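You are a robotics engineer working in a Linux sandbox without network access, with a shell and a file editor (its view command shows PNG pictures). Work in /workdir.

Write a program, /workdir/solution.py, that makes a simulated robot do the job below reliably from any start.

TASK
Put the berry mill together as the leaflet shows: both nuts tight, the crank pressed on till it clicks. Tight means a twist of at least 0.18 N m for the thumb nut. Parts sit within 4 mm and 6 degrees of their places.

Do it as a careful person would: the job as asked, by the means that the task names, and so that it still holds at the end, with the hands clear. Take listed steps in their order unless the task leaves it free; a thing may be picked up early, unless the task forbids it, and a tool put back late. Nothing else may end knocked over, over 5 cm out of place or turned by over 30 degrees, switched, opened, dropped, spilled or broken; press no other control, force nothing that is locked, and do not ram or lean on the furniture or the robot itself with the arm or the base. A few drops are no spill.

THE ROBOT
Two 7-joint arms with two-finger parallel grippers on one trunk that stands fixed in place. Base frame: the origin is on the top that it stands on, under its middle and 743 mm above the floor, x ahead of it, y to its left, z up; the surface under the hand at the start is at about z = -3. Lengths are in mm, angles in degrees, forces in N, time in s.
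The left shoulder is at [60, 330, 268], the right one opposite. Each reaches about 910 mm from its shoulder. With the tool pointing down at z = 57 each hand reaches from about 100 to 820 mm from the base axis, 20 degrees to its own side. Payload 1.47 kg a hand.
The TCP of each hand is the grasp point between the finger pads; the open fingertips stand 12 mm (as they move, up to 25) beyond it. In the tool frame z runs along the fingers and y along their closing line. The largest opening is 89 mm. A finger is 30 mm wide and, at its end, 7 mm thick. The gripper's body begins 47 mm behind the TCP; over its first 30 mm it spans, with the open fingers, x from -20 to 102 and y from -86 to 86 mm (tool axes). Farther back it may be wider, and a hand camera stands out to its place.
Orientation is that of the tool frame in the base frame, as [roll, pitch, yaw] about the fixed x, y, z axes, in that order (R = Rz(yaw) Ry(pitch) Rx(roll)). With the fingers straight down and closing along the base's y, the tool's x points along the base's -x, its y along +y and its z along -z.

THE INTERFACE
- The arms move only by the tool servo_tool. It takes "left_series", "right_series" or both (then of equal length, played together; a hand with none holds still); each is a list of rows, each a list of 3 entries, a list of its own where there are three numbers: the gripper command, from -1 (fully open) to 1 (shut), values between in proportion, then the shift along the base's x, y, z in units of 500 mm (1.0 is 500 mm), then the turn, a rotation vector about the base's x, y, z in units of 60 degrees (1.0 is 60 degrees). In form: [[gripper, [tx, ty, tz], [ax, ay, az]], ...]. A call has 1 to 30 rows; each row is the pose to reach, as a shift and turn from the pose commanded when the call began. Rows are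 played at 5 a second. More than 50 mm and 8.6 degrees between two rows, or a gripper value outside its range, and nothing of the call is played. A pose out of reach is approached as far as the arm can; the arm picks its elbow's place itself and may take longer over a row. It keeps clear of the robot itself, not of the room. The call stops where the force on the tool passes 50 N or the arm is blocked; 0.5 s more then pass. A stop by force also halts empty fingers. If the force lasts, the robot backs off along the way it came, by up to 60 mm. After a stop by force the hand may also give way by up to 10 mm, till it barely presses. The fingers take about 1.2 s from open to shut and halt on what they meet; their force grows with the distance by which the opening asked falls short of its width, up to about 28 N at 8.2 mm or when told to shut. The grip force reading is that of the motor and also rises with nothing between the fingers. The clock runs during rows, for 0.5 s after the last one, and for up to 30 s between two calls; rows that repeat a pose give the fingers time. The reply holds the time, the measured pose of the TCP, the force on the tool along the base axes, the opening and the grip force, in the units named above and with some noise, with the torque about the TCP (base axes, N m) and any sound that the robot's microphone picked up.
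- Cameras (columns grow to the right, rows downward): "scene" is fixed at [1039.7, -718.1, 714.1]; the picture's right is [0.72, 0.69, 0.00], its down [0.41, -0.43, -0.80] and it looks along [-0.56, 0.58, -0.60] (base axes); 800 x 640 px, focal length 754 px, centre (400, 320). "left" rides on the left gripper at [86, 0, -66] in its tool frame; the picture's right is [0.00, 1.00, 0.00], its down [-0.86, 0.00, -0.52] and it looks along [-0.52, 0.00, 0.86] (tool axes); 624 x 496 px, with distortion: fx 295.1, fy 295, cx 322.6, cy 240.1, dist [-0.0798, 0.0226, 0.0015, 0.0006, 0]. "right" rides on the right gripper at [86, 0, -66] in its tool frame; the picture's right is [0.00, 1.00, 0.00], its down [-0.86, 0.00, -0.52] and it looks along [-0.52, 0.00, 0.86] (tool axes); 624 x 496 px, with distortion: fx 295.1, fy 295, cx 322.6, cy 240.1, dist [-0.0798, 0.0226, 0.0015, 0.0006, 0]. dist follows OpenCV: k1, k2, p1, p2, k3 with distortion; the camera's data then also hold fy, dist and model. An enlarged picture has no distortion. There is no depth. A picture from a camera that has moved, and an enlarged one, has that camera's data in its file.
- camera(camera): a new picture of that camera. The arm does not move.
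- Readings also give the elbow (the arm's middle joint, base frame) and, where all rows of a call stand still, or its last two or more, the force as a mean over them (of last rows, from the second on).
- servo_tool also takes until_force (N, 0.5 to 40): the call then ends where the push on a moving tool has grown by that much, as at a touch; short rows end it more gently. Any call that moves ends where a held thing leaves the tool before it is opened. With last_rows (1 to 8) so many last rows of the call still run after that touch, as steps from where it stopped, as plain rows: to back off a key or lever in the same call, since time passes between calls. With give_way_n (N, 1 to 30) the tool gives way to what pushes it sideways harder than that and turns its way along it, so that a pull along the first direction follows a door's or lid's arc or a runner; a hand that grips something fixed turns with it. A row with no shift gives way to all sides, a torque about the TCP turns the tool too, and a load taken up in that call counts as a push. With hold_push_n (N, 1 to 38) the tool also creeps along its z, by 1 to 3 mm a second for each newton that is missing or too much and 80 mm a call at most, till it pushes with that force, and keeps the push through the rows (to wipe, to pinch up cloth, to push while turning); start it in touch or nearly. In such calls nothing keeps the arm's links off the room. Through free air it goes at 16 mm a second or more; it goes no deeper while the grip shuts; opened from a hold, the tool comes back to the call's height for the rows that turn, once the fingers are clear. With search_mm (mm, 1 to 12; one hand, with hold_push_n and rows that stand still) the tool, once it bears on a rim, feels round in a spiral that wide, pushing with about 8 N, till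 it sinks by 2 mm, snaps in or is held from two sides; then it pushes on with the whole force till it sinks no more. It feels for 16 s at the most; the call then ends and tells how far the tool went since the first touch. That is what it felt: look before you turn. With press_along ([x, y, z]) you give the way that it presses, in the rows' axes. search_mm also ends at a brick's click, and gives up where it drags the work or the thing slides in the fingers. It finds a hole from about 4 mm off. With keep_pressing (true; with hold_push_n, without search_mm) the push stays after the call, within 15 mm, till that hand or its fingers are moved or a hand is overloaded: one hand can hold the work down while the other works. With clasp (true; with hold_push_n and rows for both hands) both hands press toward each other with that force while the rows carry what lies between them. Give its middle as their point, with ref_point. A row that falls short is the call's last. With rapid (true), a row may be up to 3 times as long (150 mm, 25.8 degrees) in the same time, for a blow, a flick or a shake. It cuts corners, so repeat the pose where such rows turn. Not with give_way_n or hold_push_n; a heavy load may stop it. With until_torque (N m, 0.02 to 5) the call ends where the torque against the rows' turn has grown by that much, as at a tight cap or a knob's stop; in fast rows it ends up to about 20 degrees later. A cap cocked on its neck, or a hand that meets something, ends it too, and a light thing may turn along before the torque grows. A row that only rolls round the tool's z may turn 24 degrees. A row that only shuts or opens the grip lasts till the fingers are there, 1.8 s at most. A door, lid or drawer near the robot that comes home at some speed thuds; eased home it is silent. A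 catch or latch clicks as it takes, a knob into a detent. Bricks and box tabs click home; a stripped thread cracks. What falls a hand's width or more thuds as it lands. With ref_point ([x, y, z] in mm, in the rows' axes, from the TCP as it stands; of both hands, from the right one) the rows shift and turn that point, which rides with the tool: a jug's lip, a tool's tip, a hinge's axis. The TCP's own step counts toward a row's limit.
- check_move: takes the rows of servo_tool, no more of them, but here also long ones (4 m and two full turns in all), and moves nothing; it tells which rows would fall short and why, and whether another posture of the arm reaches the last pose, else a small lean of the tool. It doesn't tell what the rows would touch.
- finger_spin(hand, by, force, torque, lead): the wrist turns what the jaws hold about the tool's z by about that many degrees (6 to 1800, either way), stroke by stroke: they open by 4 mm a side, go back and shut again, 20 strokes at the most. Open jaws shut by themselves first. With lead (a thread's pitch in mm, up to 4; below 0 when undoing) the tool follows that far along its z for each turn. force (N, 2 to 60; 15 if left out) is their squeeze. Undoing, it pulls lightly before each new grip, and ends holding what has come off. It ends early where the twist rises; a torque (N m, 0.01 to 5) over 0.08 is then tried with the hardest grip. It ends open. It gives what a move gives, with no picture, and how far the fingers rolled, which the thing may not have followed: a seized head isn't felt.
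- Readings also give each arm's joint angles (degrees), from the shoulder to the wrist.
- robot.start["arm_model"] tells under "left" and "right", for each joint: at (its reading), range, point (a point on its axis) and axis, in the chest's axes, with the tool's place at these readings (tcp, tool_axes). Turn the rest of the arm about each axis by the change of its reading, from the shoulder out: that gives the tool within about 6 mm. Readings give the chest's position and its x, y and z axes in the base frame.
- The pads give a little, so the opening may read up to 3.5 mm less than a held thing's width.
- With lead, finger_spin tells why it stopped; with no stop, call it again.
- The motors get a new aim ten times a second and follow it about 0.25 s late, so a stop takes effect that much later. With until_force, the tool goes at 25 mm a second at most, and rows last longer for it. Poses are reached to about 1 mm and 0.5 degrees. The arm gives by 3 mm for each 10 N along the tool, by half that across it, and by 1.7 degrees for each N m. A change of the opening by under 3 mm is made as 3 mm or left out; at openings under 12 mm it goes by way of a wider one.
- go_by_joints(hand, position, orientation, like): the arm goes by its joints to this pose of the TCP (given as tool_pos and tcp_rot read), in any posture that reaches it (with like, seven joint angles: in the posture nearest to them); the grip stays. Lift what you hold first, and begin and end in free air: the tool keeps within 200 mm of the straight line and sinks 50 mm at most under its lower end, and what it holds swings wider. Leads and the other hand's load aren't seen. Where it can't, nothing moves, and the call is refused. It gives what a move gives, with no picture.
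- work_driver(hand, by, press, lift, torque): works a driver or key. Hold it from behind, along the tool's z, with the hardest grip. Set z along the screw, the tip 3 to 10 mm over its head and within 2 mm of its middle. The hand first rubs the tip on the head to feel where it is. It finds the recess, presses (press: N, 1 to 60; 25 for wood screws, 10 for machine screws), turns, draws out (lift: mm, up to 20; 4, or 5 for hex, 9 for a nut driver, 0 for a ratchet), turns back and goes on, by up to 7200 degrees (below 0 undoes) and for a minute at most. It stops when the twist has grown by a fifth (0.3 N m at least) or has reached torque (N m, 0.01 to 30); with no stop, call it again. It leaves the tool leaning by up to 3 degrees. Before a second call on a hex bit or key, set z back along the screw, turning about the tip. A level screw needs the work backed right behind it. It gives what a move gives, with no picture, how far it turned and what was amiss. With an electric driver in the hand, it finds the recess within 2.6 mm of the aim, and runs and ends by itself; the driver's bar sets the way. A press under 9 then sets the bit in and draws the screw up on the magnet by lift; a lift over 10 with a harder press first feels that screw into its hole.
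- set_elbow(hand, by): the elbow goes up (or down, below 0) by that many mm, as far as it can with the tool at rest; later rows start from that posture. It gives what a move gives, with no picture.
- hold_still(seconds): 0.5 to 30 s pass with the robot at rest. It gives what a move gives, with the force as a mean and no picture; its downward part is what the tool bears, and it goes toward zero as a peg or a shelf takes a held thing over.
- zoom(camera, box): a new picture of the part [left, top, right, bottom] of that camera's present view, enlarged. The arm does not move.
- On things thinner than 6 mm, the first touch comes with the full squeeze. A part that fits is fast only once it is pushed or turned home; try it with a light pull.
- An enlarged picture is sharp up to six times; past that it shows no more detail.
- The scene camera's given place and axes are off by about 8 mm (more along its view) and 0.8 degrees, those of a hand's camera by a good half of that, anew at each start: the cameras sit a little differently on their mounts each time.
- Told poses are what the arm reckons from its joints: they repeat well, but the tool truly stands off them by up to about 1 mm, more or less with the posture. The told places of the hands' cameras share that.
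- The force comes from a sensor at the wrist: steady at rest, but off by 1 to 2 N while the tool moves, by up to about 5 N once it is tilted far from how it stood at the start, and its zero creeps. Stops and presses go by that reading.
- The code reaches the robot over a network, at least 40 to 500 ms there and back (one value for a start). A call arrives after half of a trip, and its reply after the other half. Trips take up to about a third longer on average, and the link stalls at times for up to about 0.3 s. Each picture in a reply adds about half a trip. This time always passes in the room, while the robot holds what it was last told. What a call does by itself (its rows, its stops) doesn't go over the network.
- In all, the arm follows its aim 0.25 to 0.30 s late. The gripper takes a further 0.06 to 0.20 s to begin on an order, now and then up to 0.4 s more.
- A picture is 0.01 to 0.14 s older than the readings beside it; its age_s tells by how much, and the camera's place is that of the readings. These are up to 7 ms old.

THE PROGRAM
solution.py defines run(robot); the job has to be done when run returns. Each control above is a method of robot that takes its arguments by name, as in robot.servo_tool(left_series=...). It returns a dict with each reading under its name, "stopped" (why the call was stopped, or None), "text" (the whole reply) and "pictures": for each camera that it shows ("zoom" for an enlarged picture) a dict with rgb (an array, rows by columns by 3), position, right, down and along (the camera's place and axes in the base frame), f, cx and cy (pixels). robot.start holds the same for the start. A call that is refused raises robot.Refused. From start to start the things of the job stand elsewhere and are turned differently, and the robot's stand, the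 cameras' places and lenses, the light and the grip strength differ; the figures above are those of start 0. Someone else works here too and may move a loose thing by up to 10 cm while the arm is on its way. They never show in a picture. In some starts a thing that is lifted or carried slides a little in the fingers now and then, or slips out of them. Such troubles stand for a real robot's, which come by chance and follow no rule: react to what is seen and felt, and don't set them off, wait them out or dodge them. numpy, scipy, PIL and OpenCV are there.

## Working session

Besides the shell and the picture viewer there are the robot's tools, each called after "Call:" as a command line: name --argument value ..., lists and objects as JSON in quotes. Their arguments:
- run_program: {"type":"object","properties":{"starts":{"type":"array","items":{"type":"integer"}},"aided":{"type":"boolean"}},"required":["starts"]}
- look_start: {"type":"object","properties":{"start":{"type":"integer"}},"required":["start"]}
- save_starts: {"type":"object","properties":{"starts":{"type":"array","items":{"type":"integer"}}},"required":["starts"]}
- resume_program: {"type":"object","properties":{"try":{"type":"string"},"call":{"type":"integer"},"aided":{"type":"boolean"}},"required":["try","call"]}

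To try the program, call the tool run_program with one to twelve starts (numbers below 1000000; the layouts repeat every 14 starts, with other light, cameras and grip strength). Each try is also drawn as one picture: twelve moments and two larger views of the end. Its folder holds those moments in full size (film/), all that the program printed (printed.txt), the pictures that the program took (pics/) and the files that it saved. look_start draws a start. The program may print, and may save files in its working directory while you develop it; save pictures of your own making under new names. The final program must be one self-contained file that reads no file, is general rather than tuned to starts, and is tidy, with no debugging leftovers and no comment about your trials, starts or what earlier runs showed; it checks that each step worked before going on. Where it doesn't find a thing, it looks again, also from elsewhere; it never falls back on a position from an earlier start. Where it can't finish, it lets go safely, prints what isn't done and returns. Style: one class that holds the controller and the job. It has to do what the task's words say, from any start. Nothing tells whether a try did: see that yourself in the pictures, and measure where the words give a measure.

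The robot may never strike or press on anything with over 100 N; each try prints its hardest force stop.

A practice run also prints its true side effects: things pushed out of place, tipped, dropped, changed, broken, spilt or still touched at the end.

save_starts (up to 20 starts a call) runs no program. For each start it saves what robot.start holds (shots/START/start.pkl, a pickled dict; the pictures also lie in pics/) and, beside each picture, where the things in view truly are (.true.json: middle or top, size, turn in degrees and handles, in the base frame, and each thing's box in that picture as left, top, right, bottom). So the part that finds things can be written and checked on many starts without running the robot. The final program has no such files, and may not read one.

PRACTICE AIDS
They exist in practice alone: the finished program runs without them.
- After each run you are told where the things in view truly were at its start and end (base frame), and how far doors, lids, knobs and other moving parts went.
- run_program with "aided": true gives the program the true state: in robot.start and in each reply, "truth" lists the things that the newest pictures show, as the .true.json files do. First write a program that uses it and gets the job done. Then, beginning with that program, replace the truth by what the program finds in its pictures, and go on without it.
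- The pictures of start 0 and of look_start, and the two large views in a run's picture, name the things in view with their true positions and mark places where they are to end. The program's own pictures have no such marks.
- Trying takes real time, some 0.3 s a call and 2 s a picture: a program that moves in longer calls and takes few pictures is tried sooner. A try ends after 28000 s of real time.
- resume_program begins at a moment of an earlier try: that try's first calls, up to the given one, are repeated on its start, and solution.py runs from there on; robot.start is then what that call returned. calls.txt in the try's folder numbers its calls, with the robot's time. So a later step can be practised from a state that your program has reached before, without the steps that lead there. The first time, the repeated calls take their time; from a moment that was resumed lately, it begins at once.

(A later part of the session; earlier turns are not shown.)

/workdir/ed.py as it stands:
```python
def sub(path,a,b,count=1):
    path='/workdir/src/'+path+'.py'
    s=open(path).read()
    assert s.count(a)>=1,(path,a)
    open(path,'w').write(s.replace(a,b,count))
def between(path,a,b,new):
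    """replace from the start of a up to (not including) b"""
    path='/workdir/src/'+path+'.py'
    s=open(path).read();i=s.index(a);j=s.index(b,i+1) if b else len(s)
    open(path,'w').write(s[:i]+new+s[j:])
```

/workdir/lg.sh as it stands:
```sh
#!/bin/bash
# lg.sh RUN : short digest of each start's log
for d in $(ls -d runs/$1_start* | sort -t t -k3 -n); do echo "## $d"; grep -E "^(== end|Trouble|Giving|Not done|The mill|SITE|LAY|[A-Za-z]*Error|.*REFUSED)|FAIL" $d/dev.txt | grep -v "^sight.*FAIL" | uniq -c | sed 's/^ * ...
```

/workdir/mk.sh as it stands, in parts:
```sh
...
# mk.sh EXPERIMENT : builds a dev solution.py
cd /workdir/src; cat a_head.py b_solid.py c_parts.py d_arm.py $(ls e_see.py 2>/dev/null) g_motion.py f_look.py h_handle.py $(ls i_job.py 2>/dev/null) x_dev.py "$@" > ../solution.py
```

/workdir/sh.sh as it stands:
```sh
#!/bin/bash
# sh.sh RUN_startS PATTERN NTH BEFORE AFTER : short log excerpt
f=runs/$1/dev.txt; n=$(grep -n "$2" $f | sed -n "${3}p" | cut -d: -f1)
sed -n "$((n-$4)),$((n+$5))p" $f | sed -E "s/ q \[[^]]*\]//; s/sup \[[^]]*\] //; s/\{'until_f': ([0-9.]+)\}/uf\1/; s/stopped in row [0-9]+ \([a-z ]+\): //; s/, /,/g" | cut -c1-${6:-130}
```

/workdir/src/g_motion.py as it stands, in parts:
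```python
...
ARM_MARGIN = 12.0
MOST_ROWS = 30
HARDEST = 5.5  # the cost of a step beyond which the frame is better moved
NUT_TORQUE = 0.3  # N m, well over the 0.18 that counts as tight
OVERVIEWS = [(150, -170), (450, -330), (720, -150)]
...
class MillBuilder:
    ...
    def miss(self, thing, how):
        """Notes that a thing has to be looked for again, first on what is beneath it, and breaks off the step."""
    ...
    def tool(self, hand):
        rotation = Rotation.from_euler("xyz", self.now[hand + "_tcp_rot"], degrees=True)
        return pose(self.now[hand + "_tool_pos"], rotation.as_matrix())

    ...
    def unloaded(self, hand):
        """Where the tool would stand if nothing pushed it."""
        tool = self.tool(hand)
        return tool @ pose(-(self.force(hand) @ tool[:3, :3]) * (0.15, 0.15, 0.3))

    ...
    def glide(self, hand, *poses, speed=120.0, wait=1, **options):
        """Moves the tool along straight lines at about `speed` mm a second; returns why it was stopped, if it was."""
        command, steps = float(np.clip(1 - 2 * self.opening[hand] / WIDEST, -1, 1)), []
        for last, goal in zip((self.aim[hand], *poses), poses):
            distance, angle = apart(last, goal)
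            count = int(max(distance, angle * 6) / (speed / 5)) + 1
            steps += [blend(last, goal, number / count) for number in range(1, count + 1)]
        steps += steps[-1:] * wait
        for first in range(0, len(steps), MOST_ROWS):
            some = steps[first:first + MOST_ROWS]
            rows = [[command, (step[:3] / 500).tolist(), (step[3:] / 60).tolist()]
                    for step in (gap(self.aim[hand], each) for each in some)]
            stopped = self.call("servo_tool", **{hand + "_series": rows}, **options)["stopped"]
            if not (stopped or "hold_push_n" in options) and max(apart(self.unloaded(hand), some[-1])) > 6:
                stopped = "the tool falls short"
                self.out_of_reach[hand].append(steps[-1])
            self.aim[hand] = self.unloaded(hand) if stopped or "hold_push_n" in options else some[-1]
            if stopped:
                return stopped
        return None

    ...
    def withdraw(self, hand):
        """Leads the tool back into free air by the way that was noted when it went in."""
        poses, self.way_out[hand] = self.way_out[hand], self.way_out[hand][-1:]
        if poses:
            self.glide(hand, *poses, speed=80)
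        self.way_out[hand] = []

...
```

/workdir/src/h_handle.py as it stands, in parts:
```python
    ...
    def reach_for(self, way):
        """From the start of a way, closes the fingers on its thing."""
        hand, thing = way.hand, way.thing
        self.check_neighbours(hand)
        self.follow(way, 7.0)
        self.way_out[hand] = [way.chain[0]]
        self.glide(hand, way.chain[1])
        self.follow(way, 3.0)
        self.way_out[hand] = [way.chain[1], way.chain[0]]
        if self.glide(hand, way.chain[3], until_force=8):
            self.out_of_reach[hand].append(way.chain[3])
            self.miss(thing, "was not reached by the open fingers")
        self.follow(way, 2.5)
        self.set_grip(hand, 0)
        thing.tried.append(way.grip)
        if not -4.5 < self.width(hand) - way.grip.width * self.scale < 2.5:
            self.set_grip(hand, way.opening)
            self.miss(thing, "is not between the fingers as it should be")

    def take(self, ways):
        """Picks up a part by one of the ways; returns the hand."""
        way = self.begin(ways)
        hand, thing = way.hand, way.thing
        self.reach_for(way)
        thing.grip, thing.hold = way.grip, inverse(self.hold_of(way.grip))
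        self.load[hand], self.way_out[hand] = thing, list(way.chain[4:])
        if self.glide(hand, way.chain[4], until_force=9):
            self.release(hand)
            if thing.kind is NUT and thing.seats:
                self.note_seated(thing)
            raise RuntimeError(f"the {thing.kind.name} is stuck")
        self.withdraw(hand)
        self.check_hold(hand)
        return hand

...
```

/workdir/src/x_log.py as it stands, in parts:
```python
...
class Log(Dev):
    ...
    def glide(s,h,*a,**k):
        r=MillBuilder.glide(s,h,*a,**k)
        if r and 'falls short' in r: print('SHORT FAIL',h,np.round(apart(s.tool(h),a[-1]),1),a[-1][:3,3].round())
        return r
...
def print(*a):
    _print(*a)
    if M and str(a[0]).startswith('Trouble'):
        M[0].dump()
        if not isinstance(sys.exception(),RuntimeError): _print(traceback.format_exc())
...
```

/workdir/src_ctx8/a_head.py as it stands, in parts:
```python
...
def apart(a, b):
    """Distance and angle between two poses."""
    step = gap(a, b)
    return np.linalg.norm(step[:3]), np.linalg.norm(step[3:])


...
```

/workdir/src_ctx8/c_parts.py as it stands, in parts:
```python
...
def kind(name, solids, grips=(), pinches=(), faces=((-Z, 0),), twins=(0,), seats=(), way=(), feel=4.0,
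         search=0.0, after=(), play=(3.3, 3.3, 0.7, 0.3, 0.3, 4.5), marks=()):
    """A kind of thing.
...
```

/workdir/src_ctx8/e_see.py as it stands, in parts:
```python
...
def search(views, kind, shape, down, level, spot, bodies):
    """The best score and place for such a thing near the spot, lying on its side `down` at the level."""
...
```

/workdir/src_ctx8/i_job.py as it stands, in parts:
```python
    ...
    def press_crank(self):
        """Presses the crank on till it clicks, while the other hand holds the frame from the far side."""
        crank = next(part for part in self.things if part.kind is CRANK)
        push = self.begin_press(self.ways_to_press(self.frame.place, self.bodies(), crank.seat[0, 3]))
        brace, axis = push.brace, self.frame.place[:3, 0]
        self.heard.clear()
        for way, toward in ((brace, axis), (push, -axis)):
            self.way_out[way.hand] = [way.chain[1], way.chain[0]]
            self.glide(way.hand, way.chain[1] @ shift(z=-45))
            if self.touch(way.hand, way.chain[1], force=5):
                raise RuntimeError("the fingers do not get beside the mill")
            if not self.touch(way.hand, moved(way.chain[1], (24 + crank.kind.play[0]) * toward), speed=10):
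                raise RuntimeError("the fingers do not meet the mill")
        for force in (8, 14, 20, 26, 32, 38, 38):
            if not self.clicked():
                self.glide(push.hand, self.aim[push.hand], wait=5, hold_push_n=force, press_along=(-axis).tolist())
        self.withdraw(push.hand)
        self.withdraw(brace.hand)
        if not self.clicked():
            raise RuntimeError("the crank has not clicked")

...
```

Call:
run_program --starts '[140,142,144,148,149,141,146]' --aided true

```text
start 140: the program ran to its end; ended at 1203 s after 493 calls; force stops 0; side effects: none; picture: runs/031_start140/film.png
truly, at the start (base frame, mm): mill frame middle [406.0, 66.0, 64.0], turned -68.0 degrees; juice pan middle [608.0, -75.0, 14.0], turned 23.0 degrees; long-shafted roller middle [179.0, -104.0, 22.0], turned -105.0 degrees; short-shafted roller middle [183.0, -36.0, 22.0], turned -105.0 degrees; bearing cap middle [406.0, -130.0, 10.0], turned 32.0 degrees; bearing cap middle [146.0, 101.0, 10.0], turned -63.0 degrees; wooden hopper middle [829.0, -193.0, 39.0], turned -172.0 degrees; thumb nut middle [47.0, 247.0, 5.0], turned -119.0 degrees; thumb nut middle [201.0, 201.0, 5.0], turned 113.0 degrees; crank middle [664.0, 87.0, 8.0], turned -1.0 degrees; leaflet middle [367.0, 331.0, 130.0], turned -4.0 degrees; roller cradle middle [174.0, -70.0, 7.0], turned -15.0 degrees
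truly, at the end (base frame, mm): mill frame middle [406.0, 67.0, 64.0], turned -68.0 degrees; juice pan middle [390.0, 60.0, 28.0], turned -68.0 degrees; long-shafted roller middle [393.0, 45.0, 91.0], turned -158.0 degrees; short-shafted roller middle [424.0, 74.0, 91.0], turned 22.0 degrees; bearing cap middle [383.0, 121.0, 110.0], turned 112.0 degrees; bearing cap middle [428.0, 13.0, 110.0], turned -68.0 degrees; wooden hopper middle [829.0, -193.0, 39.0], turned -172.0 degrees; thumb nut middle [49.0, 251.0, 5.0], turned -119.0 degrees; thumb nut middle [384.0, 120.0, 131.0], turned 90.0 degrees; crank middle [664.0, 87.0, 8.0], turned -1.0 degrees

start 142: the program ran to its end; ended at 1295 s after 532 calls; force stops 0; side effects: none; picture: runs/031_start142/film.png
truly, at the start (base frame, mm): mill frame middle [482.0, -92.0, 63.0], turned 94.0 degrees; juice pan middle [342.0, 125.0, 10.0], turned -15.0 degrees; long-shafted roller middle [755.0, 60.0, 19.0], turned 53.0 degrees; short-shafted roller middle [723.0, -6.0, 19.0], turned 53.0 degrees; bearing cap middle [668.0, -223.0, 6.0], turned 8.0 degrees; bearing cap middle [749.0, -132.0, 6.0], turned 136.0 degrees; wooden hopper middle [136.0, 7.0, 37.0], turned 175.0 degrees; thumb nut middle [649.0, -309.0, 1.0], turned 115.0 degrees; thumb nut middle [676.0, -134.0, 1.0], turned 77.0 degrees; crank middle [270.0, -92.0, 4.0], turned 169.0 degrees; leaflet middle [535.0, -443.0, 118.0], turned 175.0 degrees
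truly, at the end (base frame, mm): mill frame middle [482.0, -92.0, 63.0], turned 94.0 degrees; juice pan middle [500.0, -91.0, 25.0], turned 95.0 degrees; long-shafted roller middle [502.0, -78.0, 92.0], turned 5.0 degrees; short-shafted roller middle [461.0, -93.0, 92.0], turned 4.0 degrees; bearing cap middle [487.0, -153.0, 112.0], turned -86.0 degrees; bearing cap middle [478.0, -30.0, 112.0], turned 94.0 degrees; wooden hopper middle [483.0, -93.0, 137.0], turned 94.0 degrees; thumb nut middle [478.0, -31.0, 134.0], turned -39.0 degrees; thumb nut middle [487.0, -154.0, 134.0], turned -129.0 degrees; crank middle [493.0, 34.0, 60.0], turned 4.0 degrees

start 144: the program ran to its end; ended at 949 s after 412 calls; force stops 0; side effects: none; picture: runs/031_start144/film.png
truly, at the start (base frame, mm): mill frame middle [390.0, -177.0, 69.0], turned 30.0 degrees; juice pan middle [418.0, -416.0, 16.0], turned -27.0 degrees; bearing cap middle [317.0, 168.0, 13.0], turned -113.0 degrees; bearing cap middle [271.0, -2.0, 13.0], turned 38.0 degrees; wooden hopper middle [565.0, -656.0, 43.0], turned -133.0 degrees; thumb nut middle [292.0, 54.0, 7.0], turned -59.0 degrees; thumb nut middle [218.0, 144.0, 7.0], turned -16.0 degrees; crank middle [511.0, -287.0, 10.0], turned -54.0 degrees; leaflet middle [648.0, -6.0, 129.0], turned -45.0 degrees
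truly, at the end (base frame, mm): mill frame middle [388.0, -178.0, 69.0], turned 31.0 degrees; juice pan middle [396.0, -193.0, 31.0], turned 31.0 degrees; long-shafted roller middle [410.0, -189.0, 97.0], turned -60.0 degrees; short-shafted roller middle [379.0, -160.0, 97.0], turned 121.0 degrees; bearing cap middle [442.0, -146.0, 117.0], turned -150.0 degrees; bearing cap middle [335.0, -209.0, 117.0], turned 30.0 degrees; wooden hopper middle [389.0, -178.0, 141.0], turned -150.0 degrees; thumb nut middle [336.0, -209.0, 138.0], turned 50.0 degrees; thumb nut middle [441.0, -147.0, 138.0], turned 65.0 degrees; crank middle [505.0, -134.0, 66.0], turned -61.0 degrees

start 148: the program ran to its end; ended at 400 s after 223 calls; force stops 0; side effects: none; picture: runs/031_start148/film.png
truly, at the start (base frame, mm): mill frame middle [491.0, -247.0, 66.0], turned 8.0 degrees; juice pan middle [603.0, -43.0, 15.0], turned 129.0 degrees; long-shafted roller middle [277.0, -122.0, 24.0], turned -84.0 degrees; short-shafted roller middle [255.0, -56.0, 24.0], turned -84.0 degrees; bearing cap middle [412.0, -42.0, 12.0], turned -56.0 degrees; bearing cap middle [189.0, 75.0, 12.0], turned 18.0 degrees; wooden hopper middle [912.0, -210.0, 41.0], turned -112.0 degrees; thumb nut middle [329.0, -276.0, 6.0], turned -137.0 degrees; thumb nut middle [540.0, 95.0, 6.0], turned 21.0 degrees; crank middle [851.0, -69.0, 9.0], turned -6.0 degrees; roller cradle middle [259.0, -91.0, 8.0], turned 6.0 degrees; leaflet middle [613.0, 232.0, 127.0], turned -7.0 degrees
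truly, at the end (base frame, mm): mill frame middle [491.0, -247.0, 66.0], turned 8.0 degrees; juice pan middle [603.0, -43.0, 15.0], turned 129.0 degrees; long-shafted roller middle [277.0, -122.0, 24.0], turned -84.0 degrees; short-shafted roller middle [255.0, -56.0, 24.0], turned -84.0 degrees; bearing cap middle [412.0, -42.0, 12.0], turned -56.0 degrees; bearing cap middle [189.0, 75.0, 12.0], turned 18.0 degrees; wooden hopper middle [912.0, -210.0, 41.0], turned -112.0 degrees; thumb nut middle [329.0, -276.0, 6.0], turned -137.0 degrees; thumb nut middle [540.0, 95.0, 6.0], turned 21.0 degrees; crank middle [851.0, -69.0, 9.0], turned -6.0 degrees

start 149: the program ran to its end; ended at 2142 s after 1147 calls; force stops 0; side effects: none; picture: runs/031_start149/film.png
truly, at the start (base frame, mm): mill frame middle [157.0, -66.0, 65.0], turned -108.0 degrees; juice pan middle [372.0, -201.0, 15.0], turned 122.0 degrees; long-shafted roller middle [189.0, 137.0, 24.0], turned -164.0 degrees; short-shafted roller middle [251.0, 169.0, 24.0], turned -164.0 degrees; bearing cap middle [337.0, 155.0, 11.0], turned -19.0 degrees; bearing cap middle [429.0, 63.0, 11.0], turned -158.0 degrees; wooden hopper middle [189.0, -540.0, 41.0], turned 178.0 degrees; thumb nut middle [489.0, -35.0, 6.0], turned 18.0 degrees; thumb nut middle [270.0, -113.0, 6.0], turned 98.0 degrees; crank middle [256.0, -379.0, 9.0], turned -74.0 degrees; leaflet middle [620.0, -234.0, 131.0], turned -107.0 degrees; roller cradle middle [216.0, 159.0, 8.0], turned -74.0 degrees
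truly, at the end (base frame, mm): mill frame middle [293.0, -113.0, 65.0], turned -111.0 degrees; juice pan middle [277.0, -108.0, 29.0], turned -111.0 degrees; long-shafted roller middle [270.0, -117.0, 93.0], turned 159.0 degrees; short-shafted roller middle [312.0, -119.0, 93.0], turned -21.0 degrees; bearing cap middle [314.0, -58.0, 112.0], turned -111.0 degrees; bearing cap middle [272.0, -168.0, 112.0], turned 69.0 degrees; wooden hopper middle [293.0, -113.0, 136.0], turned -111.0 degrees; thumb nut middle [272.0, -168.0, 133.0], turned -125.0 degrees; thumb nut middle [314.0, -58.0, 133.0], turned -22.0 degrees; crank middle [446.0, 89.0, 9.0], turned 150.0 degrees
CRASH

start 141: the program ran to its end; ended at 1043 s after 463 calls; force stops 0; side effects: none; picture: runs/031_start141/film.png
truly, at the start (base frame, mm): mill frame middle [244.0, 314.0, 67.0], turned -94.0 degrees; long-shafted roller middle [356.0, 517.0, 25.0], turned -163.0 degrees; short-shafted roller middle [417.0, 551.0, 25.0], turned -163.0 degrees; bearing cap middle [401.0, 161.0, 13.0], turned 166.0 degrees; bearing cap middle [106.0, 477.0, 13.0], turned 139.0 degrees; wooden hopper middle [286.0, -164.0, 42.0], turned 142.0 degrees; thumb nut middle [515.0, 546.0, 7.0], turned -178.0 degrees; thumb nut middle [399.0, 259.0, 7.0], turned 128.0 degrees; crank middle [546.0, 13.0, 10.0], turned -108.0 degrees; roller cradle middle [382.0, 540.0, 9.0], turned -73.0 degrees; leaflet middle [636.0, 297.0, 125.0], turned -89.0 degrees
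truly, at the end (base frame, mm): mill frame middle [326.0, 334.0, 67.0], turned -143.0 degrees; juice pan middle [316.0, 347.0, 30.0], turned -143.0 degrees; long-shafted roller middle [305.0, 343.0, 94.0], turned 127.0 degrees; short-shafted roller middle [340.0, 319.0, 94.0], turned 127.0 degrees; bearing cap middle [374.0, 370.0, 114.0], turned -143.0 degrees; bearing cap middle [280.0, 300.0, 114.0], turned 37.0 degrees; wooden hopper middle [327.0, 334.0, 137.0], turned -143.0 degrees; thumb nut middle [280.0, 299.0, 134.0], turned -129.0 degrees; thumb nut middle [373.0, 370.0, 134.0], turned 6.0 degrees; crank middle [220.0, 279.0, 64.0], turned 118.0 degrees; roller cradle middle [383.0, 540.0, 9.0], turned -73.0 degrees

start 146: the program ran to its end; ended at 1349 s after 522 calls; force stops 0; side effects: none; picture: runs/031_start146/film.png
truly, at the start (base frame, mm): mill frame middle [319.0, 249.0, 61.0], turned 177.0 degrees; juice pan middle [176.0, -64.0, 8.0], turned -81.0 degrees; long-shafted roller middle [215.0, 503.0, 17.0], turned 167.0 degrees; short-shafted roller middle [288.0, 501.0, 17.0], turned 167.0 degrees; bearing cap middle [552.0, 439.0, 4.0], turned -122.0 degrees; wooden hopper middle [427.0, -263.0, 35.0], turned 88.0 degrees; thumb nut middle [312.0, 390.0, -1.0], turned -174.0 degrees; thumb nut middle [410.0, 447.0, -1.0], turned 15.0 degrees; crank middle [383.0, -45.0, 1.0], turned -59.0 degrees; leaflet middle [568.0, 132.0, 131.0], turned -87.0 degrees; roller cradle middle [251.0, 509.0, 0.0], turned -103.0 degrees
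truly, at the end (base frame, mm): mill frame middle [320.0, 250.0, 61.0], turned 176.0 degrees; juice pan middle [320.0, 267.0, 23.0], turned 176.0 degrees; long-shafted roller middle [308.0, 271.0, 89.0], turned 86.0 degrees; short-shafted roller middle [318.0, 229.0, 89.0], turned 86.0 degrees; bearing cap middle [381.0, 245.0, 109.0], turned 176.0 degrees; bearing cap middle [258.0, 254.0, 109.0], turned 176.0 degrees; wooden hopper middle [321.0, 249.0, 133.0], turned -4.0 degrees; thumb nut middle [259.0, 254.0, 130.0], turned 138.0 degrees; thumb nut middle [380.0, 246.0, 130.0], turned -13.0 degrees; crank middle [198.0, 279.0, 58.0], turned 85.0 degrees; roller cradle middle [251.0, 509.0, 0.0], turned -103.0 degrees
```

```bash
cd /workdir && ./lg.sh 031 110 | head -90
```

```text
## runs/031_start140
SHORT FAIL right [12.4  0.3] [ 47. 240.  51.]
Trouble: the nut is stuck.
Trouble: the nut is not between the fingers as it should be.
SHORT FAIL right [11.6  0.4] [ 54. 236.  27.]
Trouble: the nut was not reached by the open fingers.
Trouble: the nut has been moved.
SHORT FAIL left [16.3  0.1] [ 50. 235.  50.]
Trouble: the nut is stuck.
Trouble: the nut is not between the fingers as it should be.
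SHORT FAIL left [15.   0.5] [ 55. 236.  27.]
Trouble: the nut was not reached by the open fingers.
SHORT FAIL right [24.6  0.5] [ 47. 246.  30.]
Trouble: the nut was not reached by the open fingers.
SHORT FAIL right [17.3  0.1] [ 55. 238.  27.]
Trouble: the nut was not reached by the open fingers.
SHORT FAIL right [13.1  0.8] [ 47. 242.  46.]
Trouble: the nut is stuck.
Giving up: a step keeps failing.
Not done: fitting the nut, fitting the hopper, fitting the crank, pressing the crank on.
== end | call 493 t 1203.1 real 1396 sim 1184 cpu 192 MB 364
## runs/031_start141
SITE [244. 314.],-94->[344. 314.],-154
Trouble: the nut is not where it was.
SITE [244. 314.],-94->[344. 314.],-154
LAY pan [214.  34.  -1.] [0. 0. 1.]
The mill is put together.
== end | call 463 t 1042.8 real 1478 sim 1328 cpu 118 MB 545
## runs/031_start142
Trouble: the long roller has slipped out of the fingers.
LAY long roller [432. 232.  10.] [0. 0. 1.]
Trouble: the hopper is not where it was.
check_seat crank FAIL sup [0.33, 0.29, 0.24, 0.33, 0.29, 0.3] off [-5.8  3.4 -3.2 73.1  0.4  1.9] err [ 1.4 -5
Trouble: the crank is not in its seat.
check_seat crank FAIL sup [0.26, 0.21, 0.27, 0.32, 0.31, 0.35] off [ 6.9  3.5  6.  38.4  8.6 -3.9] err [12.4  
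SHORT FAIL left [8.4 0.8] [492.  54. 196.]
The mill is put together.
== end | call 532 t 1294.6 real 1691 sim 1582 cpu 85 MB 405
## runs/031_start144
SHORT FAIL left [19.7  1.8] [ 524. -121.  202.]
The mill is put together.
== end | call 412 t 948.5 real 1274 sim 1189 cpu 67 MB 328
## runs/031_start146
92 REFUSED go_by_joints it found no way there; nothing moved [  19. -200.  576.] [105. -70.   8. 115. -10.  97
Trouble: the pan is not where it was.
Trouble: the pan has slipped out of the fingers.
The mill is put together.
== end | call 522 t 1349.0 real 1706 sim 1519 cpu 157 MB 398
## runs/031_start148
2 Trouble: the hopper is not to be seen.
Giving up: a step keeps failing.
Not done: fitting the pan, fitting the short roller, fitting the long roller, fitting the cap, fitting the cap
== end | call 223 t 399.8 real 452 sim 366 cpu 65 MB 390
## runs/031_start149
SITE [157. -67.],-108->[ 307. -117.],-108
LAY pan [580. 192.  -3.] [0. 0. 1.]
LAY nut [ 445. -135.   -3.] [0. 0. 1.]
SHORT FAIL left [8.7 1.8] [250. -33. 112.]
SHORT FAIL left [8.4 1.7] [248. -30. 176.]
Trouble: the frame is not where it was.
LAY crank [405.  60.   8.] [0. 1. 0.]
2 Trouble: the frame is not to be seen.
Trouble: the frame is not where it was.
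LAY crank [451.  40.   8.] [0. 1. 0.]
2 Trouble: the frame is not to be seen.
LAY crank [451.  40.   8.] [0. 1. 0.]
Not done: fitting the crank, pressing the crank on.
TimeoutError: step too long
== end | call 1148 t 2142.1 real 2473 sim 2242 cpu 219 MB 458
```

```bash
cd /workdir && grep -n -B3 "SHORT FAIL" runs/031_start140/dev.txt | grep -v "sight\|^--" | sed -E "s/, /,/g; s/\{'until_f': ([0-9.]+)\}/uf\1/" | cut -c1-140 | head -30; grep -A0 "^begin" runs/031_start140/dev.txt | tail -10; for r in 142 144 149; do grep -n -B2 "SHORT FAIL" runs/031_start$r/dev.txt | grep -v "sight\|^--" | sed -E "s/, /,/g; s/\{'until_f': ([0-9.]+)\}/uf\1/" | cut -c1-140; done
```

```text
290- . 284 servo   r [47.5,240.9,29.6] F [0.0,0.1,-0.1] w 23.2 q [72,32,11,119,-87,1,-102]  
291- . 285 servo uf9  r [48.1,240.5,38.3] F [-0.1,-0.7,-0.2] w 23.2 q [71,30,12,120,-83,1,-106]  
292:SHORT FAIL right [12.4  0.3] [ 47. 240.  51.]
342- . 334 servo   r [71.9,186.8,56.9] F [-0.1,0.5,0.2] w 49.9 q [69,40,2,142,-38,-61,-2]  
344- . 336 servo uf8  r [57.7,226.8,32.6] F [0.1,0.5,0.3] w 49.9 q [72,46,5,134,-32,-58,-3]  
345:SHORT FAIL right [11.6  0.4] [ 54. 236.  27.]
375- . 366 servo   l [49.7,238.9,30.5] F [-2.1,-0.5,-0.3] w 22.3 q [88,-3,4,166,2,62,1]  
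376- . 367 servo uf9  l [49.7,238.3,34.2] F [-2.0,-0.3,-0.1] w 22.3 q [88,-4,4,166,2,63,1]  
377:SHORT FAIL left [16.3  0.1] [ 50. 235.  50.]
423- . 412 servo   l [77.3,190.0,57.3] F [-1.8,-0.3,0.0] w 49.6 q [8,29,60,145,-12,82,-156]  
425- . 414 servo uf8  l [60.9,224.7,34.9] F [-2.1,-0.1,-0.2] w 49.6 q [8,30,58,152,-15,75,-155]  
426:SHORT FAIL left [15.   0.5] [ 55. 236.  27.]
441- . 431 servo   r [43.3,216.6,81.8] F [0.1,0.1,0.2] w 49.9 q [48,24,39,128,-80,13,-107]  
443- . 433 servo uf8  r [44.8,233.9,51.8] F [-0.2,0.1,0.2] w 49.9 q [52,31,36,122,-88,15,-100]  
444:SHORT FAIL right [24.6  0.5] [ 47. 246.  30.]
475- . 465 servo   r [77.2,191.5,57.2] F [0.1,0.2,0.2] w 49.9 q [64,41,3,138,-47,-57,-1]  
477- . 467 servo uf8  r [61.8,224.7,35.8] F [0.5,-0.1,0.6] w 49.9 q [66,47,6,131,-44,-55,-1]  
478:SHORT FAIL right [17.3  0.1] [ 55. 238.  27.]
495- . 486 servo   r [48.3,243.1,27.0] F [0.1,-0.7,3.6] w 22.9 q [53,37,34,118,-94,15,-99]  
496- . 487 servo uf9  r [48.0,241.8,32.8] F [-0.1,0.1,-0.3] w 22.9 q [52,36,35,119,-92,15,-100]  
497:SHORT FAIL right [13.1  0.8] [ 47. 242.  46.]
--
begin left cost 8.4 open 50 z [-0.01  0.7  -0.71]
--
begin left cost 7.9 open 50 z [-0.35  0.79 -0.5 ]
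--
begin right cost 11.2 open 50 z [ 0.04  0.5  -0.87]
--
begin right cost 14.5 open 50 z [-0.32  0.81 -0.5 ]
--
begin right cost 18.1 open 50 z [ 0.04  0.5  -0.87]
546- . 527 servo {'hold_pu': 20,'press_a': [0.1,-1.0,0.0]}  l [494.4,31.4,106.7] F [-5.9,18.7,6.9] w 0.0 q [33,20,2,112,-1,49,130]  ['heard:
547- . 528 servo   l [491.2,46.3,198.1] F [0.6,0.4,-0.7] w 0.0 q [32,10,2,110,0,59,127]  
548:SHORT FAIL left [8.4 0.8] [492.  54. 196.]
426- . 406 servo {'hold_pu': 26,'press_a': [-0.9,-0.5,0.0]}  l [502.2,-132.3,113.1] F [23.4,9.4,0.2] w 0.0 q [47,39,-1,81,-1,60,79]  ['heard
427- . 407 servo   l [508.3,-133.4,201.0] F [-0.3,0.2,0.1] w 0.0 q [45,37,1,69,1,74,75]  
428:SHORT FAIL left [19.7  1.8] [ 524. -121.  202.]
191- . 221 servo   l [175.2,-8.7,108.0] F [-0.3,-1.5,-0.2] w 30.4 q [67,-10,4,149,1,41,53]  
192- . 222 servo   l [246.8,-28.6,105.1] F [-3.8,5.2,-2.7] w 33.2 q [62,0,0,140,0,42,44]  
193:SHORT FAIL left [8.7 1.8] [250. -33. 112.]
194- . 223 servo   l [247.2,-28.7,105.1] F [0.2,-0.1,-0.3] w 56.5 q [62,0,0,140,0,42,44]  
195- . 224 servo   l [251.4,-34.3,182.6] F [0.2,-0.2,-0.4] w 56.5 q [62,-8,1,134,0,54,45]  
196:SHORT FAIL left [8.4 1.7] [248. -30. 176.]
```

```bash
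cd /workdir && ./sh.sh 031_start144 "SHORT FAIL" 1 14 2 170;  ./sh.sh 031_start142 "SHORT FAIL" 1 7 0 170
```

```text
 . 394 servo   r [315.5,-262.6,155.2] F [0.1,0.3,0.2] w 0.0  
 . 395 servo uf5  r [309.8,-252.4,112.3] F [0.0,0.3,0.3] w 0.0  
 . 396 servo uf3.0 STOP r [321.7,-245.0,111.6] F [0.2,0.2,0.2] w 0.0  ['touch']
 . 397 servo uf3.0 STOP r [321.9,-245.2,111.9] F [0.1,0.2,0.3] w 0.0  ['touch']
 . 398 servo   l [523.9,-122.2,156.2] F [-0.1,0.2,0.2] w 0.0  
 . 399 servo uf5  l [524.1,-121.7,111.2] F [-0.2,0.0,0.2] w 0.0  
 . 400 servo uf3.0 STOP l [514.3,-127.5,111.8] F [-0.2,0.2,0.2] w 0.0  ['touch']
 . 401 servo uf3.0 STOP l [506.1,-131.7,111.6] F [0.7,0.5,0.1] w 0.0  ['touch']
 . 402 servo uf3.0 STOP l [506.1,-131.7,111.5] F [0.7,0.6,0.3] w 0.0  ['touch']
 . 403 servo {'hold_pu': 8,'press_a': [-0.9,-0.5,0.0]}  l [505.8,-131.6,111.7] F [7.1,3.7,0.0] w 0.0  
 . 404 servo {'hold_pu': 14,'press_a': [-0.9,-0.5,0.0]}  l [505.2,-131.5,112.0] F [12.6,6.2,0.1] w 0.0  
 . 405 servo {'hold_pu': 20,'press_a': [-0.9,-0.5,0.0]}  l [504.7,-131.2,112.5] F [18.2,8.8,0.2] w 0.0  
 . 406 servo {'hold_pu': 26,'press_a': [-0.9,-0.5,0.0]}  l [502.2,-132.3,113.1] F [23.4,9.4,0.2] w 0.0  ['heard: snap']
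 . 407 servo   l [508.3,-133.4,201.0] F [-0.3,0.2,0.1] w 0.0  
SHORT FAIL left [19.7  1.8] [ 524. -121.  202.]
 . 408 servo   r [321.8,-272.1,199.5] F [-0.1,0.3,0.2] w 0.0  
 . 409 go_by   l [494.2,159.9,510.8] F [-0.4,0.2,0.1] w 0.0  
 . 522 servo uf5  l [492.2,53.3,106.2] F [0.6,0.6,-0.6] w 0.0  
 . 523 servo uf3.0 STOP l [493.3,32.9,106.2] F [0.7,1.6,-1.0] w 0.0  ['touch']
 . 524 servo uf3.0 STOP l [493.4,32.9,106.2] F [0.4,1.5,-0.8] w 0.0  ['touch']
 . 525 servo {'hold_pu': 8,'press_a': [0.1,-1.0,0.0]}  l [493.8,32.7,106.2] F [-0.5,7.5,1.4] w 0.0  
 . 526 servo {'hold_pu': 14,'press_a': [0.1,-1.0,0.0]}  l [494.1,32.4,106.2] F [-3.2,13.8,4.1] w 0.0  
 . 527 servo {'hold_pu': 20,'press_a': [0.1,-1.0,0.0]}  l [494.4,31.4,106.7] F [-5.9,18.7,6.9] w 0.0  ['heard: snap']
 . 528 servo   l [491.2,46.3,198.1] F [0.6,0.4,-0.7] w 0.0  
SHORT FAIL left [8.4 0.8] [492.  54. 196.]
```

```bash
cd /workdir && python - <<'E'
import glob,re,numpy as np
def P(l):
    m=re.search(r' ([lr]) \[([^\]]*)\] F \[([^\]]*)\].* q \[([^\]]*)\]',l);return m.group(1),*[np.array(eval('['+m.group(i)+']')) for i in(2,3,4)]
for f in sorted(glob.glob('runs/02[5-8]_start*/dev.txt')+glob.glob('runs/031_start*/dev.txt')):
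    L=open(f).read().split('\n')
    i=[k for k,l in enumerate(L) if l.startswith('== press_crank')]
    if not i: continue
    L=[l for l in L[i[0]:] if l.startswith(' . ')]
    h=[k for k,l in enumerate(L) if 'hold_pu' in l]
    if not h: continue
    a=P(L[h[-1]]);b=P(L[h[-1]+1]);g=[P(l) for l in L[:h[0]] if 'go_by' in l and P(l)[0]==a[0]][-1]
    print(f[5:18],a[0],re.search(r"hold_pu': (\d+)",L[h[-1]]).group(1),'F %.1f'%np.linalg.norm(a[2][:2]),'Fz',a[2][2],'moved %.1f'%np.linalg.norm(a[1]-P(L[h[0]])[1]),'off',(b[1]-g[1]).round(),a[3])
E
```

```text
025_start1/de r 20 F 21.4 Fz 7.9 moved 1.5 off [-3.  7.  2.] [ 50  24   1 104   0  52 142]
025_start11/d l 32 F 32.4 Fz 12.9 moved 6.3 off [10.  1.  4.] [  42   17    4  116   -1   48 -144]
025_start12/d r 14 F 13.2 Fz 0.3 moved 1.5 off [-1.  2. -0.] [ -1 -10   3 150   0  40  91]
025_start3/de r 14 F 13.5 Fz -0.3 moved 1.8 off [-3. -1. -2.] [45 46  3 72 14 62 -8]
025_start5/de r 20 F 20.5 Fz 9.8 moved 1.8 off [5. 2. 3.] [  48   14    8  119  -20   55 -146]
025_start6/de l 26 F 26.9 Fz 9.3 moved 1.7 off [ 4. -3.  2.] [  64  -18   -5  163  -24   77 -108]
025_start7/de l 14 F 13.1 Fz 0.3 moved 1.0 off [-4. -4. -1.] [  9   5  13 133  -2  42  62]
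028_start10/d l 20 F 20.7 Fz 7.7 moved 1.7 off [ 2. -2.  1.] [ 15 -18   8 163  28  76 109]
028_start13/d l 32 F 32.0 Fz 12.3 moved 1.9 off [ 5. -2.  3.] [  29   34   33   96  -34   66 -142]
031_start141/ r 14 F 13.0 Fz 4.6 moved 1.3 off [6. 2. 2.] [  44   36   33   96   -9   44 -141]
031_start142/ l 20 F 19.6 Fz 6.9 moved 1.5 off [-1. -9.  1.] [ 33  20   2 112  -1  49 130]
031_start144/ l 26 F 25.2 Fz 0.2 moved 3.9 off [-15. -12.  -3.] [47 39 -1 81 -1 60 79]
031_start146/ l 20 F 19.3 Fz 2.9 moved 1.3 off [ 2. -2.  1.] [  93  -22  -35  163  -32   82 -100]
```

```bash
cd /workdir && python - <<'E'
from ed import *
sub('g_motion','''max(apart(self.unloaded(hand), some[-1])) > 6:
                stopped = "the tool falls short"''','''apart(self.unloaded(hand), some[-1])[0] > 10:
                stopped = FALLS_SHORT''')
sub('d_arm','''MOST_ROWS = 30
''','''MOST_ROWS = 30
FALLS_SHORT = "the tool falls short"
''') if 'MOST_ROWS = 30' in open('src/d_arm.py').read() else sub('g_motion','''MOST_ROWS = 30
''','''MOST_ROWS = 30
FALLS_SHORT = "the tool falls short"
''')
sub('h_handle','''        if self.glide(hand, way.chain[3], until_force=8):
            self.out_of_reach[hand].append(way.chain[3])
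            self.miss(thing, "was not reached by the open fingers")''','''        stopped = self.glide(hand, way.chain[3], until_force=8)
        if stopped or apart(self.tool(hand), way.chain[3])[0] > 4:
            self.out_of_reach[hand].append(way.chain[3])
            thing.lost = stopped not in (None, FALLS_SHORT)
            raise RuntimeError(f"the open fingers do not get round the {thing.kind.name}")''')
sub('h_handle','''        if self.glide(hand, way.chain[4], until_force=9):''','''        if self.glide(hand, way.chain[4], until_force=9) not in (None, FALLS_SHORT):''')
sub('i_job','''        self.withdraw(push.hand)
        self.withdraw(brace.hand)''','''        self.glide(push.hand, push.chain[1], speed=40)
        self.aim[push.hand] = self.unloaded(push.hand)
        self.withdraw(push.hand)
        self.withdraw(brace.hand)''')
E
grep -E "^(close|examine|calib|Trouble)" runs/031_start148/dev.txt | sed -E "s/, /,/g" | cut -c1-140 | head -24; cat ck.py; grep -E "frame" runs/031_start149/dev.txt | grep -B3 -A8 -m1 FAIL | sed -E "s/, /,/g" | cut -c1-170
```

```text
calib table 0.8 scale 0.945 err [0.8 0.1 1.6] yaw 0.0 tilt 0 [(-1.0,0.945)]
calib table -1.7 scale 0.945 err [ 0.8  0.  -0.9] yaw -0.2 tilt 0 [(-1.0,0.945)]
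close #1 hopper [(0.2,1),(0.1,2),(0.09,0),(0.1,1)] err [-660.1  145.4   18.7] yaw 25.5 tilt 0
examine #2 hopper 0.18 err [-658.9  144.6   18.9] yaw 28.2 tilt 0 up [ 0.   -0.94  0.34] bottom -0.3
close #3 hopper [(0.07,2),(0.05,1),(0.04,0),(0.03,1)] err [215.4 -51.4  -0.3] yaw 11.8 tilt 0
close #4 hopper [(0.3,1),(0.16,1),(0.1,0),(0.09,2)] err [-645.3  108.8   18.5] yaw 27.6 tilt 0
examine #5 hopper 0.23 err [-644.8  110.7   18.6] yaw 26.9 tilt 0 up [-0.   -0.94  0.35] bottom -0.3
close #6 hopper [(0.06,1),(0.05,0),(0.02,1)] err [217.9 -70.2   0.7] yaw 22.8 tilt 0
close #7 hopper [(0.15,1),(0.14,2),(0.16,1),(0.1,0)] err [-6.268e+02  1.311e+02  6.000e-01] yaw 32.6 tilt 0
examine #8 hopper 0.17 err [-6.455e+02  9.940e+01 -5.000e-01] yaw 28.3 tilt 0 up [ 0.    0.01 -1.  ] bottom -0.6
close #9 hopper [(0.05,2),(0.05,1),(0.03,0),(0.04,1)] err [-1.1923e+03  2.0680e+02 -5.0000e-01] yaw -20.2 tilt 0
close #10 hopper [(0.34,1),(0.13,2),(0.1,0),(0.11,1)] err [-646.7  116.    18.7] yaw 28.3 tilt 0
examine #11 hopper 0.28 err [-646.7  116.    18.7] yaw 28.2 tilt 0 up [-0.01 -0.94  0.35] bottom -0.3
close #12 hopper [] [1018. -260.   41.]
close #13 hopper [(0.17,1),(0.11,1),(0.09,2),(0.06,0)] err [-633.9  144.3   18.7] yaw 19.0 tilt 0
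examine #14 hopper 0.15 err [-634.3  144.9   18.7] yaw 20.0 tilt 0 up [-0.   -0.94  0.35] bottom -0.2
close #15 hopper [(0.05,0),(0.05,1)] err [236.1 -28.1  -0.4] yaw 14.9 tilt 0
Trouble: the hopper is not to be seen.
close #16 hopper [(0.2,1),(0.13,1),(0.12,2),(0.06,0)] err [-634.7  144.    18.7] yaw 19.3 tilt 0
examine #17 hopper 0.15 err [-636.5  144.3   18.7] yaw 18.8 tilt 0 up [-0.   -0.94  0.35] bottom -0.1
close #18 hopper [(0.06,2),(0.05,1),(0.05,0),(0.04,1)] err [216.9 -60.3  -0.3] yaw 11.5 tilt 0
close #19 hopper [(0.19,1),(0.14,1),(0.12,2),(0.07,0)] err [-626.   112.8   18.5] yaw 27.6 tilt 0
examine #20 hopper 0.18 err [-625.   114.    18.4] yaw 25.6 tilt 0 up [-0.   -0.94  0.35] bottom -0.4
close #21 hopper [(0.06,2),(0.05,1),(0.05,0),(0.04,1)] err [217.8 -61.8  -0.3] yaw 11.2 tilt 0
exec(open('solution.py').read())
import sys,glob
from mont import mont
def rec(run,n):
    D=pickle.load(open(glob.glob(f'runs/{run}/chk/{n:03}.pkl')[0],'rb'));r=D['raw'];p=dict(r['picture']);p['rgb']=cv2.imdecode(p['rgb'],1)
    v=make_view(r['camera'],p,r['mount'],r['balls']);v.table=r['table'];v.rgb=p['rgb']
    D=Record(**D);D.v=v;D.k=KINDS[D.kind];D.shape=build(D.k.solids,D.scale)
    D.oth=fixtures(D.table)[1:]+[(build(LEAFLET.solids,D.leaf[1]),D.leaf[0])]+[(build(KINDS[k].solids,D.scale),q) for k,q in D.others]
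    D.T=[t for t in r['truth'] or [] if NAMES.get(t['name']) is D.k];D.n=n
    return D
def err(D,place):
    c=apply(place,D.shape.middle)
    return min((c-t['centre'] for t in D.T),key=np.linalg.norm).round(1) if D.T else None
def draw(v,bodies,others=()):
    im=np.sqrt(v.rgb[...,::-1]*255.).astype(np.uint8).copy()
    for sh,p in bodies:
        loc=inverse(v.place)@p;pts,n=edge_points(v,sh,loc,list(others),5.)
        for q in project(v,apply(loc,pts)): cv2.circle(im,(int(q[0]*8),int(q[1]*8)),7,(0,255,255),-1,shift=3)
    return im
if __name__=='__main__' and len(sys.argv)>2 and sys.argv[0]=='ck.py':
    ims=[]
    for n in sys.argv[2:]:
        D=rec(sys.argv[1],int(n.rstrip('br')));im=draw(D.v,[] if n[-1]=='r' else [(D.shape,D.before if n[-1]=='b' else D.after)],D.oth);cv2.putText(im,f'{n} {D.tag}',(4,20),0,.7,(255,255,0),2);ims.append(im)
    mont(ims,'v/a.png',2 if len(ims)<5 else 3,624 if len(ims)<5 else 450)
sight #132 frame ok moved 0.3 0.1 sup [0.87] agr [0.9  0.43] err [-0.4 -0.2 -1.3] yaw 0.1 tilt 0
sight #134 frame ok moved 0.6 0.2 sup [0.86] agr [0.91 0.44] err [-0.7  0.3 -1.3] yaw 0.3 tilt 0
sight #142 frame ok moved 1.0 0.8 sup [0.46,0.56,0.34,0.4,0.33,0.57] agr [0.65 0.25] err [ 0.3  0.5 -1.4] yaw -0.6 tilt 0
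sight #144 frame FAIL the frame is not where it was moved 0.0 0.0 sup [0.43,0.45,0.41,0.43,0.0,0.16] agr [0.54 0.22] err [ 0.3  0.5 -1.4] yaw -0.6 tilt 0
Trouble: the frame is not where it was.
close #146 frame [(0.17,0)] err [-7.1 -1.3 -0.9] yaw -3.5 tilt 0
examine #147 frame 0.28 err [-4.2  0.9 -0.9] yaw -1.1 tilt 0 up [0. 0. 1.] bottom -0.1
close #148 frame [(0.23,0)] err [-0.6 -1.3 -1.6] yaw -0.5 tilt 0
examine #149 frame 0.35 err [-0.8 -1.  -1.6] yaw 0.0 tilt 0 up [0. 0. 1.] bottom -1.1
close #150 frame [(0.06,0)] err [176.9 706.3  -0.9] yaw -6.2 tilt 0
close #151 frame [(0.18,0)] err [-3.4  5.  -0.9] yaw 4.7 tilt 0
examine #152 frame 0.26 err [-3.6  3.7 -0.8] yaw 4.0 tilt 0 up [0. 0. 1.] bottom -0.3
```

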